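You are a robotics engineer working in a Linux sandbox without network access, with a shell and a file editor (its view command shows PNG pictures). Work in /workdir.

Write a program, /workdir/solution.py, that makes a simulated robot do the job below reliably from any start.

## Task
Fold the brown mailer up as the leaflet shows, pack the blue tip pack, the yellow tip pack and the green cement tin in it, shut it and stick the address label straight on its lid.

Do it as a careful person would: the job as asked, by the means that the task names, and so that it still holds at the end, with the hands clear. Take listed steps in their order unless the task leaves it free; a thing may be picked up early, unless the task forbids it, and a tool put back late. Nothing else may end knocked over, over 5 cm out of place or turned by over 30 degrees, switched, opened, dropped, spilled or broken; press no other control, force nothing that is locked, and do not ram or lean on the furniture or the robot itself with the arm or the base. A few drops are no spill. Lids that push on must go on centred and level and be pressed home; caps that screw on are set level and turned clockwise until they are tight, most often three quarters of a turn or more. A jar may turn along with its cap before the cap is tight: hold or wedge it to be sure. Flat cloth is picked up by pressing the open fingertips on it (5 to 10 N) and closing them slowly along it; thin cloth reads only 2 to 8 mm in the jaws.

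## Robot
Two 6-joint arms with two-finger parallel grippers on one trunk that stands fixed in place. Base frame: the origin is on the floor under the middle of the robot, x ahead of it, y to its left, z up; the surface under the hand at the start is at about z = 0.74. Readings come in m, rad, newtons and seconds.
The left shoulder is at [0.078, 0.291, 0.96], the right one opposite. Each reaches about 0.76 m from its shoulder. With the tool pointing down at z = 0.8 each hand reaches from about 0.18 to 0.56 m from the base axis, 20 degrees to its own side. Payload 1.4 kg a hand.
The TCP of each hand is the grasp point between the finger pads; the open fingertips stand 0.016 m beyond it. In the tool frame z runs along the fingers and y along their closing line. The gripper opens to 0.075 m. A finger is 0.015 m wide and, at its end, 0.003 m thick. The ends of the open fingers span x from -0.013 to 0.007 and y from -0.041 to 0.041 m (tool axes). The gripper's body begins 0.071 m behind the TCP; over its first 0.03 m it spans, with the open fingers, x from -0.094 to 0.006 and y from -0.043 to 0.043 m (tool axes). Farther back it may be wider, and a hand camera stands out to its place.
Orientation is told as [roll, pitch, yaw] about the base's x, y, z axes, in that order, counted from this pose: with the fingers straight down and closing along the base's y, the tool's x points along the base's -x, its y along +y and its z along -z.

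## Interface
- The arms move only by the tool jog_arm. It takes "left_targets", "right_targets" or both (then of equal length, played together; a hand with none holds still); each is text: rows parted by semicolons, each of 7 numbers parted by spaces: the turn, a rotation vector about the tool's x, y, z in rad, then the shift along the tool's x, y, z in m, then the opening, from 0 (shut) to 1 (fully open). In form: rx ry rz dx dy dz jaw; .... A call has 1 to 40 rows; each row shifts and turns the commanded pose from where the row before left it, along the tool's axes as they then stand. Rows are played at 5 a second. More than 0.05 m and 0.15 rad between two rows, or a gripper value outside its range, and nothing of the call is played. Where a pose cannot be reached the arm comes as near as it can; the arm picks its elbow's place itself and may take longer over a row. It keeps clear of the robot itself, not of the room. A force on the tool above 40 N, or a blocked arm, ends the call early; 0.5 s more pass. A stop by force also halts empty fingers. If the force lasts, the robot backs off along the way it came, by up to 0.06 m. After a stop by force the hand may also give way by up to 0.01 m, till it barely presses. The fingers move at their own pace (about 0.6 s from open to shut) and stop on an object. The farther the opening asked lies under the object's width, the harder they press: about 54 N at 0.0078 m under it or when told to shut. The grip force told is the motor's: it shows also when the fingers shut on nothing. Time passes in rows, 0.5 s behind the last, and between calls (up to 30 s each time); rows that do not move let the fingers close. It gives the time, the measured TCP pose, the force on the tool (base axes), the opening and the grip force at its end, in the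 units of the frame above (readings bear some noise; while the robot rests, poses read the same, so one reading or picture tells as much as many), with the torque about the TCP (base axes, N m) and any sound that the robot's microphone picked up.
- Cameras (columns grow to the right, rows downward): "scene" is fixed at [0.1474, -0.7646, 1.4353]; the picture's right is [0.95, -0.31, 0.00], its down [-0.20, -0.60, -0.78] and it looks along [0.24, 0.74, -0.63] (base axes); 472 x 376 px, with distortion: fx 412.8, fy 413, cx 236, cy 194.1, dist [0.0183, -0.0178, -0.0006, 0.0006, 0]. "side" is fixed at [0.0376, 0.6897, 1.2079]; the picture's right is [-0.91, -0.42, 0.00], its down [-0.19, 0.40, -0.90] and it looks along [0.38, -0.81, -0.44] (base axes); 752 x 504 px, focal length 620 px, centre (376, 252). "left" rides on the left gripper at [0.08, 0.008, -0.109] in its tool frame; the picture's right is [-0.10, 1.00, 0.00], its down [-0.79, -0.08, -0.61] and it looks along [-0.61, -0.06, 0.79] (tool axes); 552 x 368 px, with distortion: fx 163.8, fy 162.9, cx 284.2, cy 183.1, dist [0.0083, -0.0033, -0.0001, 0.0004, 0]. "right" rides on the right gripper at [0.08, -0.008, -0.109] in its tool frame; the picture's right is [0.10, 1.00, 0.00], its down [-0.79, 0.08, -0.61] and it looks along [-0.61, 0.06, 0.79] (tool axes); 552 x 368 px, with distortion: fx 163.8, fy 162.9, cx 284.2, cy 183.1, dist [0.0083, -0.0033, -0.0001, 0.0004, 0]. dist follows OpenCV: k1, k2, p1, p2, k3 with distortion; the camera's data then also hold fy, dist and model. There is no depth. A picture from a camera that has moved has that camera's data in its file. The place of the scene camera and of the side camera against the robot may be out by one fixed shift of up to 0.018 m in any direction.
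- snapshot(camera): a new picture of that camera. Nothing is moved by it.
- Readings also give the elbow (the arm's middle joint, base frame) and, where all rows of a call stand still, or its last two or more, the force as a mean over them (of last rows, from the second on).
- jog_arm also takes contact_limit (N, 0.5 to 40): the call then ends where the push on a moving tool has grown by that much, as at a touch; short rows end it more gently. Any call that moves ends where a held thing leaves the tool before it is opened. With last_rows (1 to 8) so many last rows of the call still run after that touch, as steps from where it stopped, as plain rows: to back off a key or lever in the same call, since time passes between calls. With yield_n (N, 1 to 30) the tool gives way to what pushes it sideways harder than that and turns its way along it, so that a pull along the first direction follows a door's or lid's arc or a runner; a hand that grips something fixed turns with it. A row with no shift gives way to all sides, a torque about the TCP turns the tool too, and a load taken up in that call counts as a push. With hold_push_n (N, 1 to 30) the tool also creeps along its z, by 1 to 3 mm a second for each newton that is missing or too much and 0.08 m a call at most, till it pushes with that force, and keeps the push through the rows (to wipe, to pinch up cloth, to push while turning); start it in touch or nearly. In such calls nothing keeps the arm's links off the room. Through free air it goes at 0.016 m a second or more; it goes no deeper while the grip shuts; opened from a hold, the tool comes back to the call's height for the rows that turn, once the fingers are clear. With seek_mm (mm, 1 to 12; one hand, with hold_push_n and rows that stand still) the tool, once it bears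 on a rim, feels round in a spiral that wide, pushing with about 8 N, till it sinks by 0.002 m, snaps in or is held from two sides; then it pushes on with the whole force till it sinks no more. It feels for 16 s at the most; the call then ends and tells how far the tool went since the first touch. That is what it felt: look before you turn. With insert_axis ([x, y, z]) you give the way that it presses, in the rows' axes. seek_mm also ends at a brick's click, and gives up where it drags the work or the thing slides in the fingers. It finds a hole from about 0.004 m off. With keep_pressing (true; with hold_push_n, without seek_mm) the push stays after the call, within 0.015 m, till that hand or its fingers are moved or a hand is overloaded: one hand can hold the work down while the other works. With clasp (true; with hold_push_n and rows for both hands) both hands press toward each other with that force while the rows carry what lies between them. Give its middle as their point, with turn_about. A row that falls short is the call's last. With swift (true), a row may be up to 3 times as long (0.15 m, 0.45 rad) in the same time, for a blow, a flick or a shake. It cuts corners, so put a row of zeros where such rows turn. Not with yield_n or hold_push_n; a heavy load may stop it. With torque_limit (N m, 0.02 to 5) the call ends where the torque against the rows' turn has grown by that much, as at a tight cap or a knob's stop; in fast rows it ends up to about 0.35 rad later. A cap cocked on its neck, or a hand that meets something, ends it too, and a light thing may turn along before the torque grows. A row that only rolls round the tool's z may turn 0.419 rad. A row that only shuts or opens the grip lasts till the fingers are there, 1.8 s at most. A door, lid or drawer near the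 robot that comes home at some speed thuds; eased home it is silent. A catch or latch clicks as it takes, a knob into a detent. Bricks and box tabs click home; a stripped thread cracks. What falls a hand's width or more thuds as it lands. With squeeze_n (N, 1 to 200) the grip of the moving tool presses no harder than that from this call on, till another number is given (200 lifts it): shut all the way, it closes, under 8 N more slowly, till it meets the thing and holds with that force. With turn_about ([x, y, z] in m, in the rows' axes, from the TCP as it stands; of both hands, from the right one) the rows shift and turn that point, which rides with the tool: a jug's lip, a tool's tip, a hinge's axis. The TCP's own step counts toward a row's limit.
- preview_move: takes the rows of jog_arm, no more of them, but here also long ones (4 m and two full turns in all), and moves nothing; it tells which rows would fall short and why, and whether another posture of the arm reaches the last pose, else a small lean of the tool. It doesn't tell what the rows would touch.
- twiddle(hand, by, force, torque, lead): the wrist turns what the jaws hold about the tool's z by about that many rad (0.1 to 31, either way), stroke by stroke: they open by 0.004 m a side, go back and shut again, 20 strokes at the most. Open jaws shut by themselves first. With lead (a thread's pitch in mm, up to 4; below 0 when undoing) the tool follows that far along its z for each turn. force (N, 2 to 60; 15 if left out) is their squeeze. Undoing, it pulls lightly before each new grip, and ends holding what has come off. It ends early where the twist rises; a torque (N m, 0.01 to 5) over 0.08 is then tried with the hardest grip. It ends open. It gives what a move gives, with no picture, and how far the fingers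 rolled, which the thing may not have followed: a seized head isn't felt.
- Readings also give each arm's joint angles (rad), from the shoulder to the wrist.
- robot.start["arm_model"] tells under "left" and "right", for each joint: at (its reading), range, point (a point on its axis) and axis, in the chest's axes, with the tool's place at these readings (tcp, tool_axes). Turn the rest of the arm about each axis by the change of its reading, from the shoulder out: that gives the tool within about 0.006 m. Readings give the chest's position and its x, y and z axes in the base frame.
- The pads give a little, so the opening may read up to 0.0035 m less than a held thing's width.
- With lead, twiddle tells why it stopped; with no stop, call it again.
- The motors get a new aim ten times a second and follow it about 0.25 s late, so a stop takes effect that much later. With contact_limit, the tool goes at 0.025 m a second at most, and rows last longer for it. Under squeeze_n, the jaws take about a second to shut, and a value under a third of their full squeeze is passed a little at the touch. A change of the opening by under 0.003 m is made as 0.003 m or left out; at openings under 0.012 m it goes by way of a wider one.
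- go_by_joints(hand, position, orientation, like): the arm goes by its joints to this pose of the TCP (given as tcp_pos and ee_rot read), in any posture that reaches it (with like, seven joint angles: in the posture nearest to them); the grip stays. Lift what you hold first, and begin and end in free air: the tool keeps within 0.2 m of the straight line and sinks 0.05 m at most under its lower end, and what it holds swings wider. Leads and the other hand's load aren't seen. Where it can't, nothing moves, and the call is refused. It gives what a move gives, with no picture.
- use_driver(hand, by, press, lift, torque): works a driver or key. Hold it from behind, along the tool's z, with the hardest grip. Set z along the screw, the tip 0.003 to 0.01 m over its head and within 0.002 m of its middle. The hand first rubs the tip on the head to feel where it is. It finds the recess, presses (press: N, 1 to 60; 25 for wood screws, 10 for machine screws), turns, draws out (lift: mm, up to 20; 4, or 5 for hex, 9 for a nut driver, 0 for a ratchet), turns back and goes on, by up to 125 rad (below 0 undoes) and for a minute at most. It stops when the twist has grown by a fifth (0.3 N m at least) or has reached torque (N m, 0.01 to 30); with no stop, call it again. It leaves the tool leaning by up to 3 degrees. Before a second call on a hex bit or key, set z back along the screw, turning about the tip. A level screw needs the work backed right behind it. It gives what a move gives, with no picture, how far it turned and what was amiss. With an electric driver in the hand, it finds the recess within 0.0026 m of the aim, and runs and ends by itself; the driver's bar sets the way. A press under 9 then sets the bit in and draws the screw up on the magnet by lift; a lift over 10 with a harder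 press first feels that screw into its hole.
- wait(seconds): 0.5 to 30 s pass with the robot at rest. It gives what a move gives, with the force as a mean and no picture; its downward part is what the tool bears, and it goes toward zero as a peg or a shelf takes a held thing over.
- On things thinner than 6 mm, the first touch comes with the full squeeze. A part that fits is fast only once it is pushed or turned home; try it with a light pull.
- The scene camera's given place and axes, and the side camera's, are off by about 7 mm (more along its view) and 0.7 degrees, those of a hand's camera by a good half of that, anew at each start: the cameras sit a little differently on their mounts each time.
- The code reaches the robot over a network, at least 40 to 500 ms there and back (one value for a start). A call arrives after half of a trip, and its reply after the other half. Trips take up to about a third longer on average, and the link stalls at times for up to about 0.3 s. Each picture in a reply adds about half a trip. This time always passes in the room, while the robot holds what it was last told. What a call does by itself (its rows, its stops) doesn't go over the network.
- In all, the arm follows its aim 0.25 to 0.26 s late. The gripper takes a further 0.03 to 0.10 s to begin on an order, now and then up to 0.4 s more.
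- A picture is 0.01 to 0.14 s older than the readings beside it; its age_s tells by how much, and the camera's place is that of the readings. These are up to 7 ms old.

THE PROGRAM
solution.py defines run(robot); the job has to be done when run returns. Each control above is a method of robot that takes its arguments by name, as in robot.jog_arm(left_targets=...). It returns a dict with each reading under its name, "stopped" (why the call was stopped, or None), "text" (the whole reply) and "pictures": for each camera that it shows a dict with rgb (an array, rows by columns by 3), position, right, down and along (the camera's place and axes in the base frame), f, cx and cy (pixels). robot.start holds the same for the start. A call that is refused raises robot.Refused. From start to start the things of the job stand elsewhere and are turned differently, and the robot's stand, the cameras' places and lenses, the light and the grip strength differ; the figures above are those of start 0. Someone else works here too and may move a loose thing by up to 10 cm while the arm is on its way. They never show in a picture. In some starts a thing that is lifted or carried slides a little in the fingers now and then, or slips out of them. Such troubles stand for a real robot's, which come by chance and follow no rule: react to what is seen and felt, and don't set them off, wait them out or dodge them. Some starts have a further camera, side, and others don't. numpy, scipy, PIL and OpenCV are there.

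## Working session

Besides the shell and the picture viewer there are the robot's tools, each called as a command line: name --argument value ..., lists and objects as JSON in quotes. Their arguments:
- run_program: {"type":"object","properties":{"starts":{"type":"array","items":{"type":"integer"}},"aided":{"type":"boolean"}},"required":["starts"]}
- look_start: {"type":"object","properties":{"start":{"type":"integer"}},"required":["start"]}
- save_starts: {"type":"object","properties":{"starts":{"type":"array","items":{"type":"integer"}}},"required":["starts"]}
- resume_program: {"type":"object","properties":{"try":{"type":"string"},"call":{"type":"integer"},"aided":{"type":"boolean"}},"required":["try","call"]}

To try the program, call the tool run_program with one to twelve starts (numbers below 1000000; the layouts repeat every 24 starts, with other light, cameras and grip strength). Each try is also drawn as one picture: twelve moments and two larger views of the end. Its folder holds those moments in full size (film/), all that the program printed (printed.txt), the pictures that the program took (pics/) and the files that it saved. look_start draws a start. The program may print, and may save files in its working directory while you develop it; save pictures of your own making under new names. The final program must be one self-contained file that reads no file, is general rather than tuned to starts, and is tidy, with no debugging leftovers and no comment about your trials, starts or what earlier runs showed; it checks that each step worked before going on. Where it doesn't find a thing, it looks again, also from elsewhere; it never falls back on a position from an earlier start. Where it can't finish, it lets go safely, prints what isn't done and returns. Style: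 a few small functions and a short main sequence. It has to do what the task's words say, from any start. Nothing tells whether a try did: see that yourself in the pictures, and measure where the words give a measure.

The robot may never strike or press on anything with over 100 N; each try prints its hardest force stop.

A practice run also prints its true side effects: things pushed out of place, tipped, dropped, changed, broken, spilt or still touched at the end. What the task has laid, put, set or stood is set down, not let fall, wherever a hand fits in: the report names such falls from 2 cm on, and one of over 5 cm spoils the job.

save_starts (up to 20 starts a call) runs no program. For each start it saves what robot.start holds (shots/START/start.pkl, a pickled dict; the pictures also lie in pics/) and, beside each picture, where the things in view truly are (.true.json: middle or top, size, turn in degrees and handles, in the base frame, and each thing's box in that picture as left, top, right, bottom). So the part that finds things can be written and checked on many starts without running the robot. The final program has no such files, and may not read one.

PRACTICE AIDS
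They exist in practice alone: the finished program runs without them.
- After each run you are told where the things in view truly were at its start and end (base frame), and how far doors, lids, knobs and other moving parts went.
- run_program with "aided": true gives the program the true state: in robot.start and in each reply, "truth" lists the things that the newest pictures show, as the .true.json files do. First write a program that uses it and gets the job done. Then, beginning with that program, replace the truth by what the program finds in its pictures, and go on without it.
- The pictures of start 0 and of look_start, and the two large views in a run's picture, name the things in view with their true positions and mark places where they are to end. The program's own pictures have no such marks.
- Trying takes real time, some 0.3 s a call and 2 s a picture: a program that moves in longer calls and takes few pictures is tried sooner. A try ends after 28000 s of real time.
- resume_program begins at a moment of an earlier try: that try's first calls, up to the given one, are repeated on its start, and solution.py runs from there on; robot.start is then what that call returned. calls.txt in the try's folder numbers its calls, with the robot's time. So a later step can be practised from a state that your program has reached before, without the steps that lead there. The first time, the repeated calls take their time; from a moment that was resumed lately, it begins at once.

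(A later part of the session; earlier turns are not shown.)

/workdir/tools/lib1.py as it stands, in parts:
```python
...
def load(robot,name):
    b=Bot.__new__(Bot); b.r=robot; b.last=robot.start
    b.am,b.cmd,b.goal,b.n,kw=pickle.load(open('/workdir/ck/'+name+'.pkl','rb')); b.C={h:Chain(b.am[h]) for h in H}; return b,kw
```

View /workdir/v/a.png

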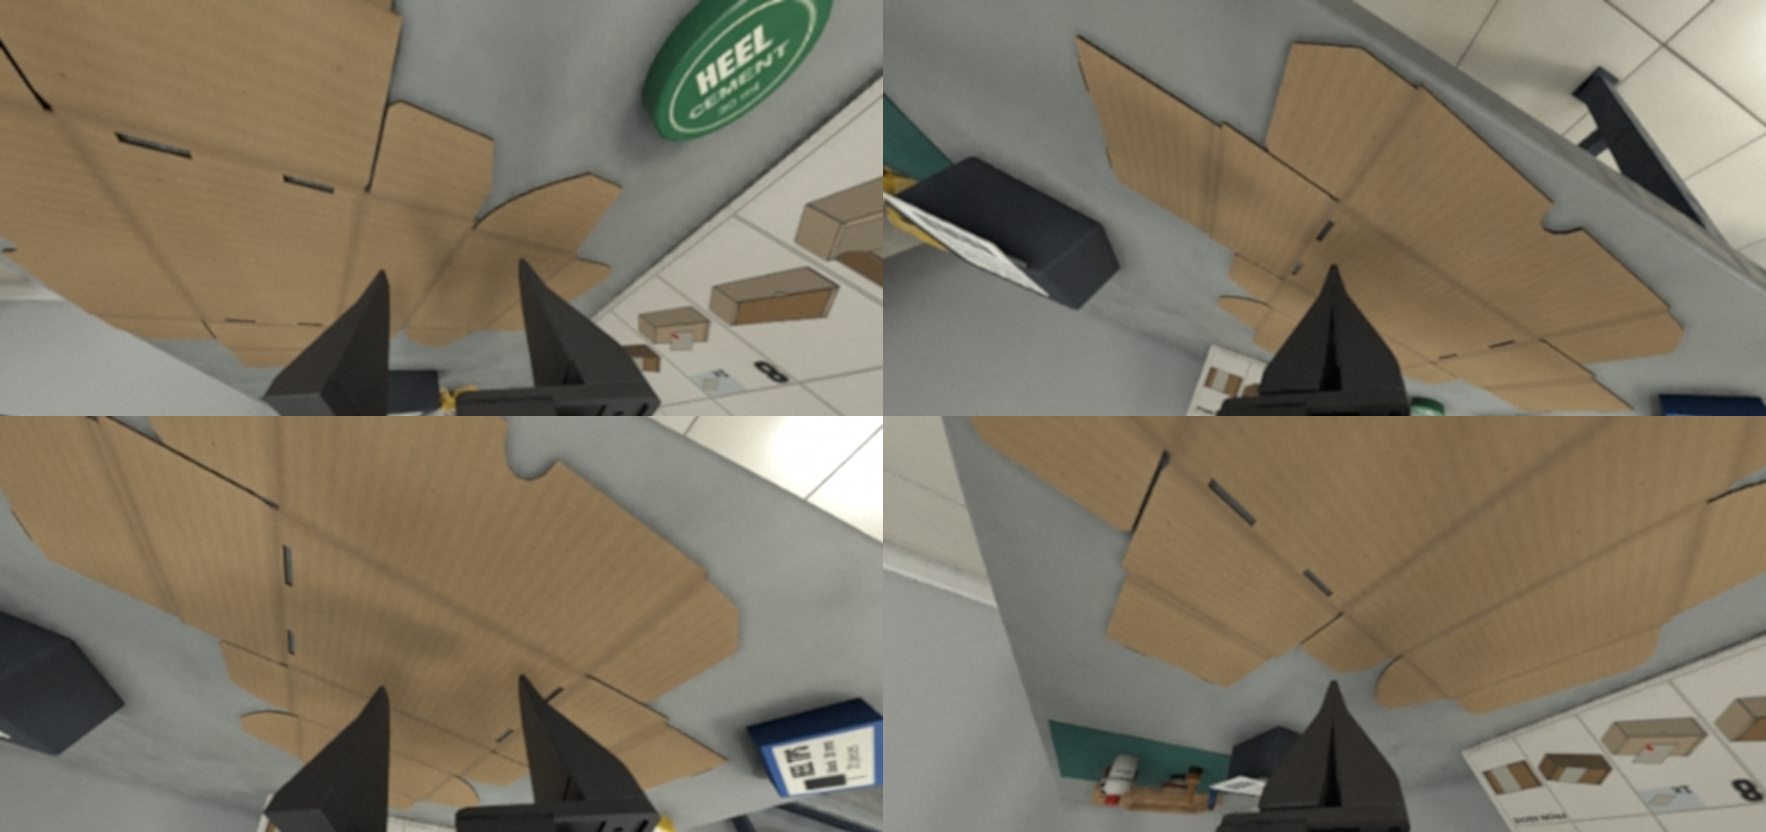

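```bash
cd /workdir; ls; echo ------; cat tools/kin.py; echo ------; cat tools/lib1.py
```

```text
ck
exp
mk.sh
pics
runs
shots
solution.py
start0
tools
v
------
import numpy as np
from scipy.spatial.transform import Rotation as Rot
DOWN=np.diag([-1.,1.,-1.])
def rv(v): return Rot.from_rotvec(v).as_matrix()
def logr(R): return Rot.from_matrix(R).as_rotvec()
def rpy2R(r): return Rot.from_euler('xyz',r).as_matrix()@DOWN
def R2rpy(R): return Rot.from_matrix(R@DOWN).as_euler('xyz')
IDX=[0,1,3,4,5,6]
def axang(a,t):
    K=np.array([[0,-a[2],a[1]],[a[2],0,-a[0]],[-a[1],a[0],0]])
    return np.eye(3)+np.sin(t)*K+(1-np.cos(t))*K@K
class Chain:
    def __init__(s,m,chest=(0,0,0.96)):
        s.q0=np.array(m['at'])[IDX]; s.rng=np.array(m['range'])[IDX]
        s.pt=np.array(m['point'])[IDX]+chest; s.ax=np.array(m['axis'])[IDX]; s.ax/=np.linalg.norm(s.ax,axis=1)[:,None]
        s.tcp=np.array(m['tcp'])+chest; s.R0=Rot.from_matrix(np.array(m['tool_axes']).T).as_matrix()
    def frames(s,q):
        R=np.eye(3); t=np.zeros(3); P=[];A=[];F=[]
        for i in range(6):
            P.append(R@s.pt[i]+t); A.append(R@s.ax[i])
            Ri=axang(s.ax[i],q[i]-s.q0[i]); t=t+R@(s.pt[i]-Ri@s.pt[i]); R=R@Ri; F.append((R,t))
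        return R@s.tcp+t,R@s.R0,np.array(P),np.array(A),F
    def fk(s,q): return s.frames(q)[:2]
    def ik(s,p,R,q,n=60):
        q=np.array(q,float)
        for _ in range(n):
            p0,R0,P,A,_F=s.frames(q)
            e=np.r_[p-p0,0.2*logr(R@R0.T)]
            if np.linalg.norm(e)<1e-4: break
            J=np.vstack([np.cross(A,p0-P).T,0.2*A.T])
            d=J.T@np.linalg.solve(J@J.T+1e-4*np.eye(6),e)
            d*=min(1,0.4/np.abs(d).max())
            q=np.clip(q+d,s.rng[:,0],s.rng[:,1])
        return q,np.linalg.norm(e)
------
import os, pickle, time
np.set_printoptions(precision=4,suppress=True,linewidth=200)
H=('left','right'); KP=np.array([80,80,80,10,10,10.]); TIP=np.array([0,0,0.016])
def unit(v): v=np.array(v,float); return v/np.linalg.norm(v)
def T(d): return np.tan(np.radians(d))
def notes(r):
    return ' // '.join(l for l in r['text'].split('\n') if l and not l.startswith(('t:','left_','right_','chest','left joints','right joints')))
def truth(r,name):
    for t in r.get('truth',[]):
        if t['name']==name: return t
def angles(r):
    return {t['name'][13:]:t['now'] for t in r.get('truth',[]) if 'now' in t}
class Frame:
    def __init__(s,t):
        s.c=np.array([t['centre'][0],t['centre'][1],0.74]); s.a=t['yaw']; s.R=rv([0,0,np.radians(s.a)])
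    def __call__(s,u,v,z): return s.c+s.R@[u,v,z]
    def inv(s,p): return (p-s.c)@s.R
    def ori(s,z,x):
        z=unit(z); x=np.array(x,float); x=unit(x-z*(x@z)); return s.R@np.array([x,np.cross(z,x),z]).T
    def W(s,p,R=None,j=None,F=(0,0,0)): return (s(*p),R,j,s.R@np.array(F,float))
class Bot:
    "goal=(tip position, R, jaw, force on the work)"
    def __init__(s,robot):
        s.r=robot; s.last=robot.start; s.am=robot.start['arm_model']; s.C={h:Chain(s.am[h]) for h in H}; s.n=0
        s.sync()
        s.goal={h:(s.tip(h),s.cmd[h][1],min(1,s.last[h+'_width']/0.075),np.zeros(3)) for h in H}
    def sync(s): s.cmd={h:s.meas(h) for h in H}
    def meas(s,h): return np.array(s.last[h+'_tcp_pos']),rpy2R(s.last[h+'_ee_rot'])
    def tip(s,h): p,R=s.meas(h); return p+R@TIP
    def q(s,h): return np.array(s.last[h+'_joint angles'])[IDX]
    def path(s,h,wps,step,rstep):
        g=s.goal[h]; out=[]; q=s.q(h)
        for w in wps:
            w=list(w)+[None]*(4-len(w)); w=[a if a is not None else c for a,c in zip(w,g)]
            d=logr(g[1].T@w[1]); n=max(1,int(np.ceil(max(np.linalg.norm(w[0]-g[0])/step,np.linalg.norm(d)/rstep,np.linalg.norm(w[3]-g[3])/4))))
            for i in range(1,n+1):
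                k=i/n; p=g[0]+(w[0]-g[0])*k; R=g[1]@rv(d*k); F=g[3]+(w[3]-g[3])*k
                q,e=s.C[h].ik(p-R@TIP,R,q)
                if e>2e-3: print('IK',h,p,round(e,4),q)
                _,_,P,A,_=s.C[h].frames(q)
                out.append((*s.C[h].fk(q+np.cross(A,p-P)@F/KP),w[2]))
            g=w
        s.goal[h]=g
        fine=[]; p0,R0=s.cmd[h]
        for p,R,j in out:
            d=logr(R0.T@R); n=int(max(np.linalg.norm(p-p0)/0.048,np.linalg.norm(d)/0.145))+1
            fine+=[(p0+(p-p0)*i/n,R0@rv(d*i/n),j) for i in range(1,n+1)]; p0,R0=p,R
        return fine
    def call(s,name,**kw):
        r=getattr(s.r,name)(**kw); s.n+=1
        if 't' in r: s.last=r
        return r
    def snap(s,*cams):
        return [s.call('snapshot',camera=c) for c in cams][-1]
    def go(s,left=None,right=None,step=0.03,rstep=0.1,**kw):
        paths={h:s.path(h,w,step,rstep) for h,w in (('left',left),('right',right)) if w}
        n=max(len(v) for v in paths.values())
        for k in range(0,n,40):
            a={}
            for h,v in paths.items():
                rows=[]
                for i in range(k,min(n,k+40)):
                    p,R,j=v[min(i,len(v)-1)]; p0,R0=s.cmd[h]
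                    rows.append(' '.join('%.5f'%x for x in np.r_[logr(R0.T@R),R0.T@(p-p0),j])); s.cmd[h]=(p,R)
                a[h+'_targets']=';'.join(rows)
            r=s.call('jog_arm',**a,**kw)
            if notes(r): print('NOTE',notes(r)[:200])
            if r['stopped'] or 'out of reach' in r['text']: s.sync(); break
        return s.last
    def save(s,name,**kw):
        pickle.dump((s.am,s.cmd,s.goal,s.n,kw),open('/workdir/ck/'+name+'.pkl','wb')); print('CK',name,s.n)
def load(robot,name):
    b=Bot.__new__(Bot); b.r=robot; b.last=robot.start
    b.am,b.cmd,b.goal,b.n,kw=pickle.load(open('/workdir/ck/'+name+'.pkl','rb')); b.C={h:Chain(b.am[h]) for h in H}; return b,kw
```

```bash
cd /workdir; cat tools/cam.py tools/rect.py tools/mont.py mk.sh; ls exp runs; cat shots/0/pics/000_scene.true.json 2>/dev/null | head -c 3000; ls shots/0 shots/0/pics
```

```text
import numpy as np
def project(c,P):
    X=(np.atleast_2d(P)-c['position'])@np.array([c['right'],c['down'],c['along']]).T
    x,y=X[:,0]/X[:,2],X[:,1]/X[:,2]
    k1,k2,p1,p2,k3=c.get('dist',np.zeros(5)); r=x*x+y*y; g=1+k1*r+k2*r*r+k3*r**3
    return np.c_[c['f']*(x*g+2*p1*x*y+p2*(r+2*x*x))+c['cx'],c.get('fy',c['f'])*(y*g+p1*(r+2*y*y)+2*p2*x*y)+c['cy']]
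import sys; sys.path.insert(0,'/workdir/tools')
from cam import *; from kin import *
import pickle,cv2
def rectify(c,ctr,yaw,z=0.743,s=2500,ur=(-0.27,0.27),vr=(-0.15,0.33)):
    R=rv([0,0,np.radians(yaw)]); u,v=np.meshgrid(np.arange(ur[0],ur[1],1/s),np.arange(vr[1],vr[0],-1/s))
    P=np.c_[u.ravel(),v.ravel(),0*u.ravel()]@R.T+[ctr[0],ctr[1],z]
    px=project(c,P).reshape(*u.shape,2).astype(np.float32)
    return cv2.remap(c['rgb'][...,::-1].copy(),px[...,0],px[...,1],cv2.INTER_CUBIC)
import sys
from PIL import Image, ImageDraw
# usage: mont.py out cols scale file[:l,t,r,b] ...
out,cols,sc=sys.argv[1],int(sys.argv[2]),float(sys.argv[3]); ims=[]
for f in sys.argv[4:]:
    n,*c=f.split(':'); im=Image.open(n).convert('RGB')
    if c: im=im.crop([int(x) for x in c[0].split(',')])
    k=sc if sc<20 else sc/im.size[0]
    im=im.resize((int(im.size[0]*k),int(im.size[1]*k)),Image.LANCZOS); ImageDraw.Draw(im).text((3,3),n.split('/')[-1],fill='red'); ims.append(im)
w=max(i.size[0] for i in ims); h=max(i.size[1] for i in ims)
W=Image.new('RGB',(w*cols,h*((len(ims)+cols-1)//cols)))
for k,i in enumerate(ims): W.paste(i,((k%cols)*w,(k//cols)*h))
W.save(out)
#!/bin/bash
cat "$@" > /workdir/solution.py
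exp:
e1.py
e2.py
e3.py
e4.py
e5.py
e6.py
e7.py
e8.py
e9.py

runs:
003_start0
004_start11
005_start11
006_start11
007_start6
008_start11
009_start11
010_start11
011_start11
012_start11
013_start11
014_start11
015_start11
016_start10
016_start11
016_start20
{"time_s": 0.0, "things": [{"name": "brown mailer", "centre": [0.39, -0.083, 0.741], "size": [0.196, 0.113, 0.003], "yaw": -34.0, "tilt": 0, "foot_top_z": [0.74, 0.743], "box": [203, 208, 293, 255]}, {"name": "blue tip pack", "centre": [0.248, 0.186, 0.749], "size": [0.085, 0.05, 0.018], "yaw": -69.0, "tilt": 0, "foot_top_z": [0.74, 0.758], "box": [156, 164, 187, 189]}, {"name": "brown mailer inside", "top": [0.392, -0.08, 0.743], "size": [0.152, 0.086], "yaw": -34.0}, {"name": "yellow tip pack", "centre": [0.379, 0.224, 0.749], "size": [0.085, 0.05, 0.018], "yaw": 100.0, "tilt": 0, "foot_top_z": [0.74, 0.758], "box": [199, 151, 222, 174]}, {"name": "green cement tin", "centre": [0.645, 0.208, 0.748], "size": [0.056, 0.056, 0.017], "yaw": 44.0, "tilt": 0, "foot_top_z": [0.74, 0.757], "box": [287, 143, 306, 156]}, {"name": "address label", "centre": [0.302, -0.386, 0.815], "size": [0.076, 0.114, 0.0], "yaw": -101.0, "tilt": 0, "foot_top_z": [0.814, 0.816], "box": [224, 303, 295, 348]}, {"name": "brown mailer front wall", "centre": [0.338, -0.16, 0.741], "moves": "turns", "axis": [-0.83, 0.56, 0.0], "pivot": [0.359, -0.13, 0.741], "now": 0.0, "shut_open": [90.0, 0.0], "box": [193, 239, 283, 279]}, {"name": "brown mailer left front ear", "centre": [0.239, -0.092, 0.741], "handles": [[0.226, -0.078, 0.741]], "moves": "turns", "axis": [0.56, 0.83, 0.0], "pivot": [0.259, -0.108, 0.741], "now": -0.0, "shut_open": [90.0, 0.0], "box": [175, 235, 204, 260]}, {"name": "brown mailer left outer wall", "centre": [0.278, -0.008, 0.741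], "moves": "turns", "axis": [0.56, 0.83, 0.0], "pivot": [0.309, -0.029, 0.741], "now": -0.0, "shut_open": [90.0, 0.0], "box": [174, 203, 218, 239]}, {"name": "brown mailer left wall top", "centre": [0.245, 0.014, 0.741], "moves": "turns", "axis": [0.56, 0.83, 0.0], "pivot": [0.248, 0.012, 0.741], "now": 0.0, "shut_open": [90.0, 0.0], "box": [173, 204, 192, 232]}, {"name": "brown mailer right front ear", "centre": [0.439, -0.227, 0.741], "handles": [[0.457, -0.234, 0.741]], "moves": "turns", "axis": [-0.56, -0.83, 0.0], "pivot": [0.417, -0.214, 0.741], "now": -0.0, "shut_open": [90.0, 0.0], "box": [276, 255, 305, 281]}, {"name": "brown mailer back wall", "centre": [0.442, -0.006, 0.741], "moves": "turns", "axis": [0.83, -0.56, 0.0], "pivot": [0.422, -0.037, 0.741], "now": -0.0, "shut_open": [90.0, 0.0], "box": [220, 192, 297, 222]}, {"name": "brown mailer left back ear", "centre": [0.342, 0.06, 0.741], "handles": [[0.323, 0.067, 0.741]], "moves": "turns", "axis": [0.56, 0.83, 0.0], "pivot": [0.364, 0.047, 0.741], "now": 0.0, "shut_open": [90.0, 0.0], "box": [201, 191, 228, 208]}, {"name": "brown mailer left lid wing", "centre": [0.398, 0.133, 0.741], "handles": [[0.38, 0.158, 0.741]], "moves": "turns", "axis": [0.56, 0.83, 0.0], "pivot": [0.42, 0.117, 0.741], "now": 0.0, "shut_open": [90.0, 0.0], "box": [215, 171, 241, 192]}, {"name": "brown mailer left inner wall", "centre": [0.213, 0.036, 0.741], "handles": [[0.189, 0.052, 0.741]shots/0:
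pics
start.pkl

shots/0/pics:
000_left.json
000_left.png
000_left.true.json
000_right.json
000_right.png
000_right.true.json
000_scene.json
000_scene.png
000_scene.true.json
000_side.json
000_side.png
000_side.true.json
```

View /workdir/start0/pics/000_scene.png

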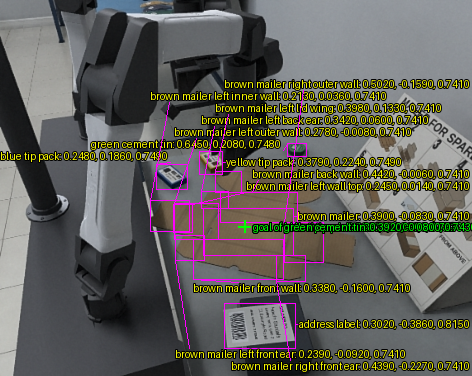

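View /workdir/start0/pics/000_side.png

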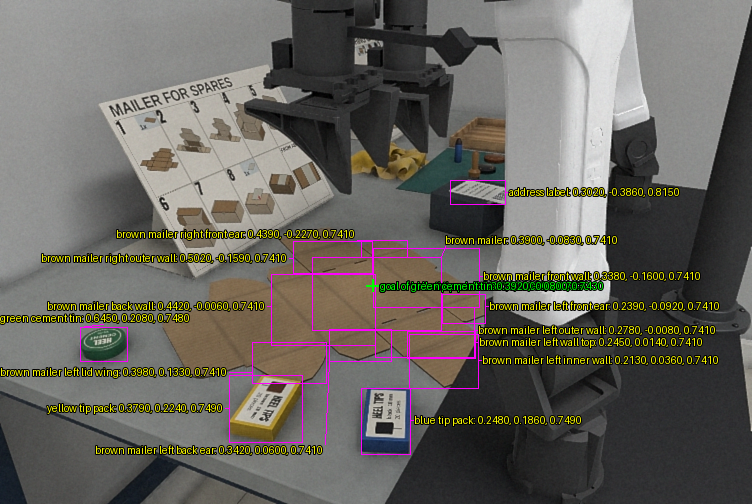

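```bash
cd /workdir; cat exp/e9.py; python3 -c "
import json
for t in json.load(open('shots/0/pics/000_scene.true.json'))['things']: print({k:v for k,v in t.items() if k!='box'})
" | tail -22; ls runs/016_start11 runs/016_start11/pics | head -60
```

```text
def tool(tilt,az,spin=0):
    return rv([0,0,np.radians(az)])@rv([0,-np.radians(tilt),0])@rv([0,0,np.radians(spin)])@DOWN
def run(robot):
    b=Bot(robot); m=truth(robot.start,'brown mailer'); M=Frame(m); rng=np.random.default_rng(1); D=[]
    Z=np.zeros(3)
    for h,o,sg in (('left','right',1),('right','left',-1)):
        b.go(**{h:[(b.tip(h)*[1,1,0]+[0,0,1.0],)],o:[(b.tip(o)*[1,1,0]+[0,0,1.0],)]})
        b.go(**{o:[(np.array([0.27,-sg*0.5,1.0]),tool(0,-sg*40),0)]})
        k=0
        while k<16:
            p=M(rng.uniform(-0.15,0.15),rng.uniform(-0.1,0.15),rng.uniform(0.04,0.2) if k>2 else 0.2)
            az=np.degrees(np.arctan2(p[1]-sg*0.3,p[0]-0.06))
            R=tool(rng.uniform(-15,35),az+rng.uniform(-40,40),rng.uniform(-70,70))
            q,e=b.C[h].ik(p-R@TIP,R,b.q(h)); cam=p+R@[0.08,0,-0.125]
            if e>1e-3 or cam[0]<0.22 or (np.minimum(q-b.C[h].rng[:,0],b.C[h].rng[:,1]-q)<0.15).any(): continue
            if min((p+R@c)[2] for c in ([-.095,.07,-.06],[-.095,-.07,-.06],[0,.04,0],[0,-.04,0]))<0.765: continue
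            j=float(k%2)
            b.go(**{h:[(b.goal[h][0]+[0,0,0.04],),(p+[0,0,0.04],R,j),(p,),(),()]})
            r=b.snap(h); k+=1
            D.append((h,{k:v for k,v in b.last.items() if k not in('pictures','truth')},r['pictures'][h]))
    pickle.dump((m,robot.start['arm_model'],D),open('views.pkl','wb'))
{'name': 'brown mailer', 'centre': [0.39, -0.083, 0.741], 'size': [0.196, 0.113, 0.003], 'yaw': -34.0, 'tilt': 0, 'foot_top_z': [0.74, 0.743]}
{'name': 'blue tip pack', 'centre': [0.248, 0.186, 0.749], 'size': [0.085, 0.05, 0.018], 'yaw': -69.0, 'tilt': 0, 'foot_top_z': [0.74, 0.758]}
{'name': 'brown mailer inside', 'top': [0.392, -0.08, 0.743], 'size': [0.152, 0.086], 'yaw': -34.0}
{'name': 'yellow tip pack', 'centre': [0.379, 0.224, 0.749], 'size': [0.085, 0.05, 0.018], 'yaw': 100.0, 'tilt': 0, 'foot_top_z': [0.74, 0.758]}
{'name': 'green cement tin', 'centre': [0.645, 0.208, 0.748], 'size': [0.056, 0.056, 0.017], 'yaw': 44.0, 'tilt': 0, 'foot_top_z': [0.74, 0.757]}
{'name': 'address label', 'centre': [0.302, -0.386, 0.815], 'size': [0.076, 0.114, 0.0], 'yaw': -101.0, 'tilt': 0, 'foot_top_z': [0.814, 0.816]}
{'name': 'brown mailer front wall', 'centre': [0.338, -0.16, 0.741], 'moves': 'turns', 'axis': [-0.83, 0.56, 0.0], 'pivot': [0.359, -0.13, 0.741], 'now': 0.0, 'shut_open': [90.0, 0.0]}
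{'name': 'brown mailer left front ear', 'centre': [0.239, -0.092, 0.741], 'handles': [[0.226, -0.078, 0.741]], 'moves': 'turns', 'axis': [0.56, 0.83, 0.0], 'pivot': [0.259, -0.108, 0.741], 'now': -0.0, 'shut_open': [90.0, 0.0]}
{'name': 'brown mailer left outer wall', 'centre': [0.278, -0.008, 0.741], 'moves': 'turns', 'axis': [0.56, 0.83, 0.0], 'pivot': [0.309, -0.029, 0.741], 'now': -0.0, 'shut_open': [90.0, 0.0]}
{'name': 'brown mailer left wall top', 'centre': [0.245, 0.014, 0.741], 'moves': 'turns', 'axis': [0.56, 0.83, 0.0], 'pivot': [0.248, 0.012, 0.741], 'now': 0.0, 'shut_open': [90.0, 0.0]}
{'name': 'brown mailer right front ear', 'centre': [0.439, -0.227, 0.741], 'handles': [[0.457, -0.234, 0.741]], 'moves': 'turns', 'axis': [-0.56, -0.83, 0.0], 'pivot': [0.417, -0.214, 0.741], 'now': -0.0, 'shut_open': [90.0, 0.0]}
{'name': 'brown mailer back wall', 'centre': [0.442, -0.006, 0.741], 'moves': 'turns', 'axis': [0.83, -0.56, 0.0], 'pivot': [0.422, -0.037, 0.741], 'now': -0.0, 'shut_open': [90.0, 0.0]}
{'name': 'brown mailer left back ear', 'centre': [0.342, 0.06, 0.741], 'handles': [[0.323, 0.067, 0.741]], 'moves': 'turns', 'axis': [0.56, 0.83, 0.0], 'pivot': [0.364, 0.047, 0.741], 'now': 0.0, 'shut_open': [90.0, 0.0]}
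{'name': 'brown mailer left lid wing', 'centre': [0.398, 0.133, 0.741], 'handles': [[0.38, 0.158, 0.741]], 'moves': 'turns', 'axis': [0.56, 0.83, 0.0], 'pivot': [0.42, 0.117, 0.741], 'now': 0.0, 'shut_open': [90.0, 0.0]}
{'name': 'brown mailer left inner wall', 'centre': [0.213, 0.036, 0.741], 'handles': [[0.189, 0.052, 0.741]], 'moves': 'turns', 'axis': [0.56, 0.83, 0.0], 'pivot': [0.242, 0.016, 0.741], 'now': 0.0, 'shut_open': [90.0, 0.0]}
{'name': 'brown mailer right outer wall', 'centre': [0.502, -0.159, 0.741], 'moves': 'turns', 'axis': [-0.56, -0.83, 0.0], 'pivot': [0.472, -0.138, 0.741], 'now': -0.0, 'shut_open': [90.0, 0.0]}
runs/016_start11:
calls.txt
film
film.png
pics
printed.txt
solution.py
views.pkl

runs/016_start11/pics:
000_left.json
000_left.png
000_right.json
000_right.png
000_scene.json
000_scene.png
000_side.json
000_side.png
005_left.json
005_left.png
008_left.json
008_left.png
010_left.json
010_left.png
013_left.json
013_left.png
015_left.json
015_left.png
018_left.json
018_left.png
021_left.json
021_left.png
023_left.json
023_left.png
026_left.json
026_left.png
028_left.json
028_left.png
031_left.json
031_left.png
034_left.json
034_left.png
036_left.json
036_left.png
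039_left.json
039_left.png
041_left.json
041_left.png
044_left.json
044_left.png
049_right.json
049_right.png
052_right.json
052_right.png
054_right.json
054_right.png
057_right.json
057_right.png
060_right.json
060_right.png
```

```bash
cd /workdir; python3 tools/mont.py v/a.png 3 1 runs/016_start11/pics/{005,010,015,021}_left.png runs/016_start20/pics/00{5,8}_left.png 2>&1 | tail -1; ls runs/016_start20/pics | head -14; python3 -c "
import pickle
m,am,D=pickle.load(open('runs/016_start11/views.pkl','rb'))
print(m); print(len(D)); h,r,p=D[0]; print({k:v for k,v in p.items() if k!='rgb'}); print(r.keys())
import numpy as np
for k,v in am['left'].items(): print(k,np.round(v,4).tolist())
"
```

```text
000_left.json
000_left.png
000_right.json
000_right.png
000_scene.json
000_scene.png
000_side.json
000_side.png
005_left.json
005_left.png
008_left.json
008_left.png
010_left.json
010_left.png
{'name': 'brown mailer', 'centre': [0.421, -0.001, 0.741], 'size': [0.196, 0.113, 0.003], 'yaw': -98.0, 'tilt': 0, 'foot_top_z': [0.74, 0.743]}
32
{'position': array([0.3748, 0.109 , 1.0563]), 'right': array([ 0.9635, -0.263 ,  0.0495]), 'down': array([-0.2287, -0.7133,  0.6624]), 'along': array([-0.1389, -0.6496, -0.7474]), 'f': 163.8, 'cx': 284.2, 'cy': 183.1, 'fy': 162.9, 'dist': array([ 0.0083, -0.0033, -0.0001,  0.0004,  0.    ]), 'model': 'radial', 'age_s': 0.044}
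dict_keys(['stopped', 'text', 't', 'left_tcp_pos', 'left_ee_rot', 'left_wrist_force', 'left_mean force', 'left_ft_torque', 'left_width', 'left_finger_force', 'left_joint angles', 'left_elbow', 'right_tcp_pos', 'right_ee_rot', 'right_wrist_force', 'right_mean force', 'right_ft_torque', 'right_width', 'right_finger_force', 'right_joint angles', 'right_elbow', "left joints allow a turn about the tool's z of", 'chest position', 'chest axes'])
at [-0.7213, 0.4175, 0.0, 1.4155, 1.2987, 1.5846, -0.7215]
range [[-2.5831, 3.0194], [-1.5359, 2.0595], [0.0, 0.0], [0.0349, 3.0543], [-1.5359, 1.5359], [0.0349, 3.1067], [-2.0595, 2.0595]]
point [[0.06, 0.3, -0.0409], [0.075, 0.3132, 0.0], [0.075, 0.3132, 0.0], [0.1554, 0.3839, 0.2413], [0.3448, 0.5504, 0.2358], [0.375, 0.577, 0.1622], [0.3452, 0.5515, 0.1265]]
axis [[0.0, 0.0, -1.0], [-0.6605, 0.7509, 0.0], [0.0, 0.0, 0.0], [-0.6605, 0.7509, 0.0], [-0.6605, 0.7509, 0.0], [0.7508, 0.6604, 0.0099], [0.0016, -0.0168, 0.9999]]Traceback (most recent call last):
  File "<string>", line 6, in <module>
    for k,v in am['left'].items(): print(k,np.round(v,4).tolist())
                                           ~~~~~~~~^^^^^
    return _wrapfunc(a, 'round', decimals=decimals, out=out)
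    return _wrapit(obj, method, *args, **kwds)
    result = getattr(arr, method)(*args, **kwds)
numpy._core._exceptions._UFuncOutputCastingError: Cannot cast ufunc 'multiply' output from dtype('float64') to dtype('bool') with casting rule 'same_kind'
```

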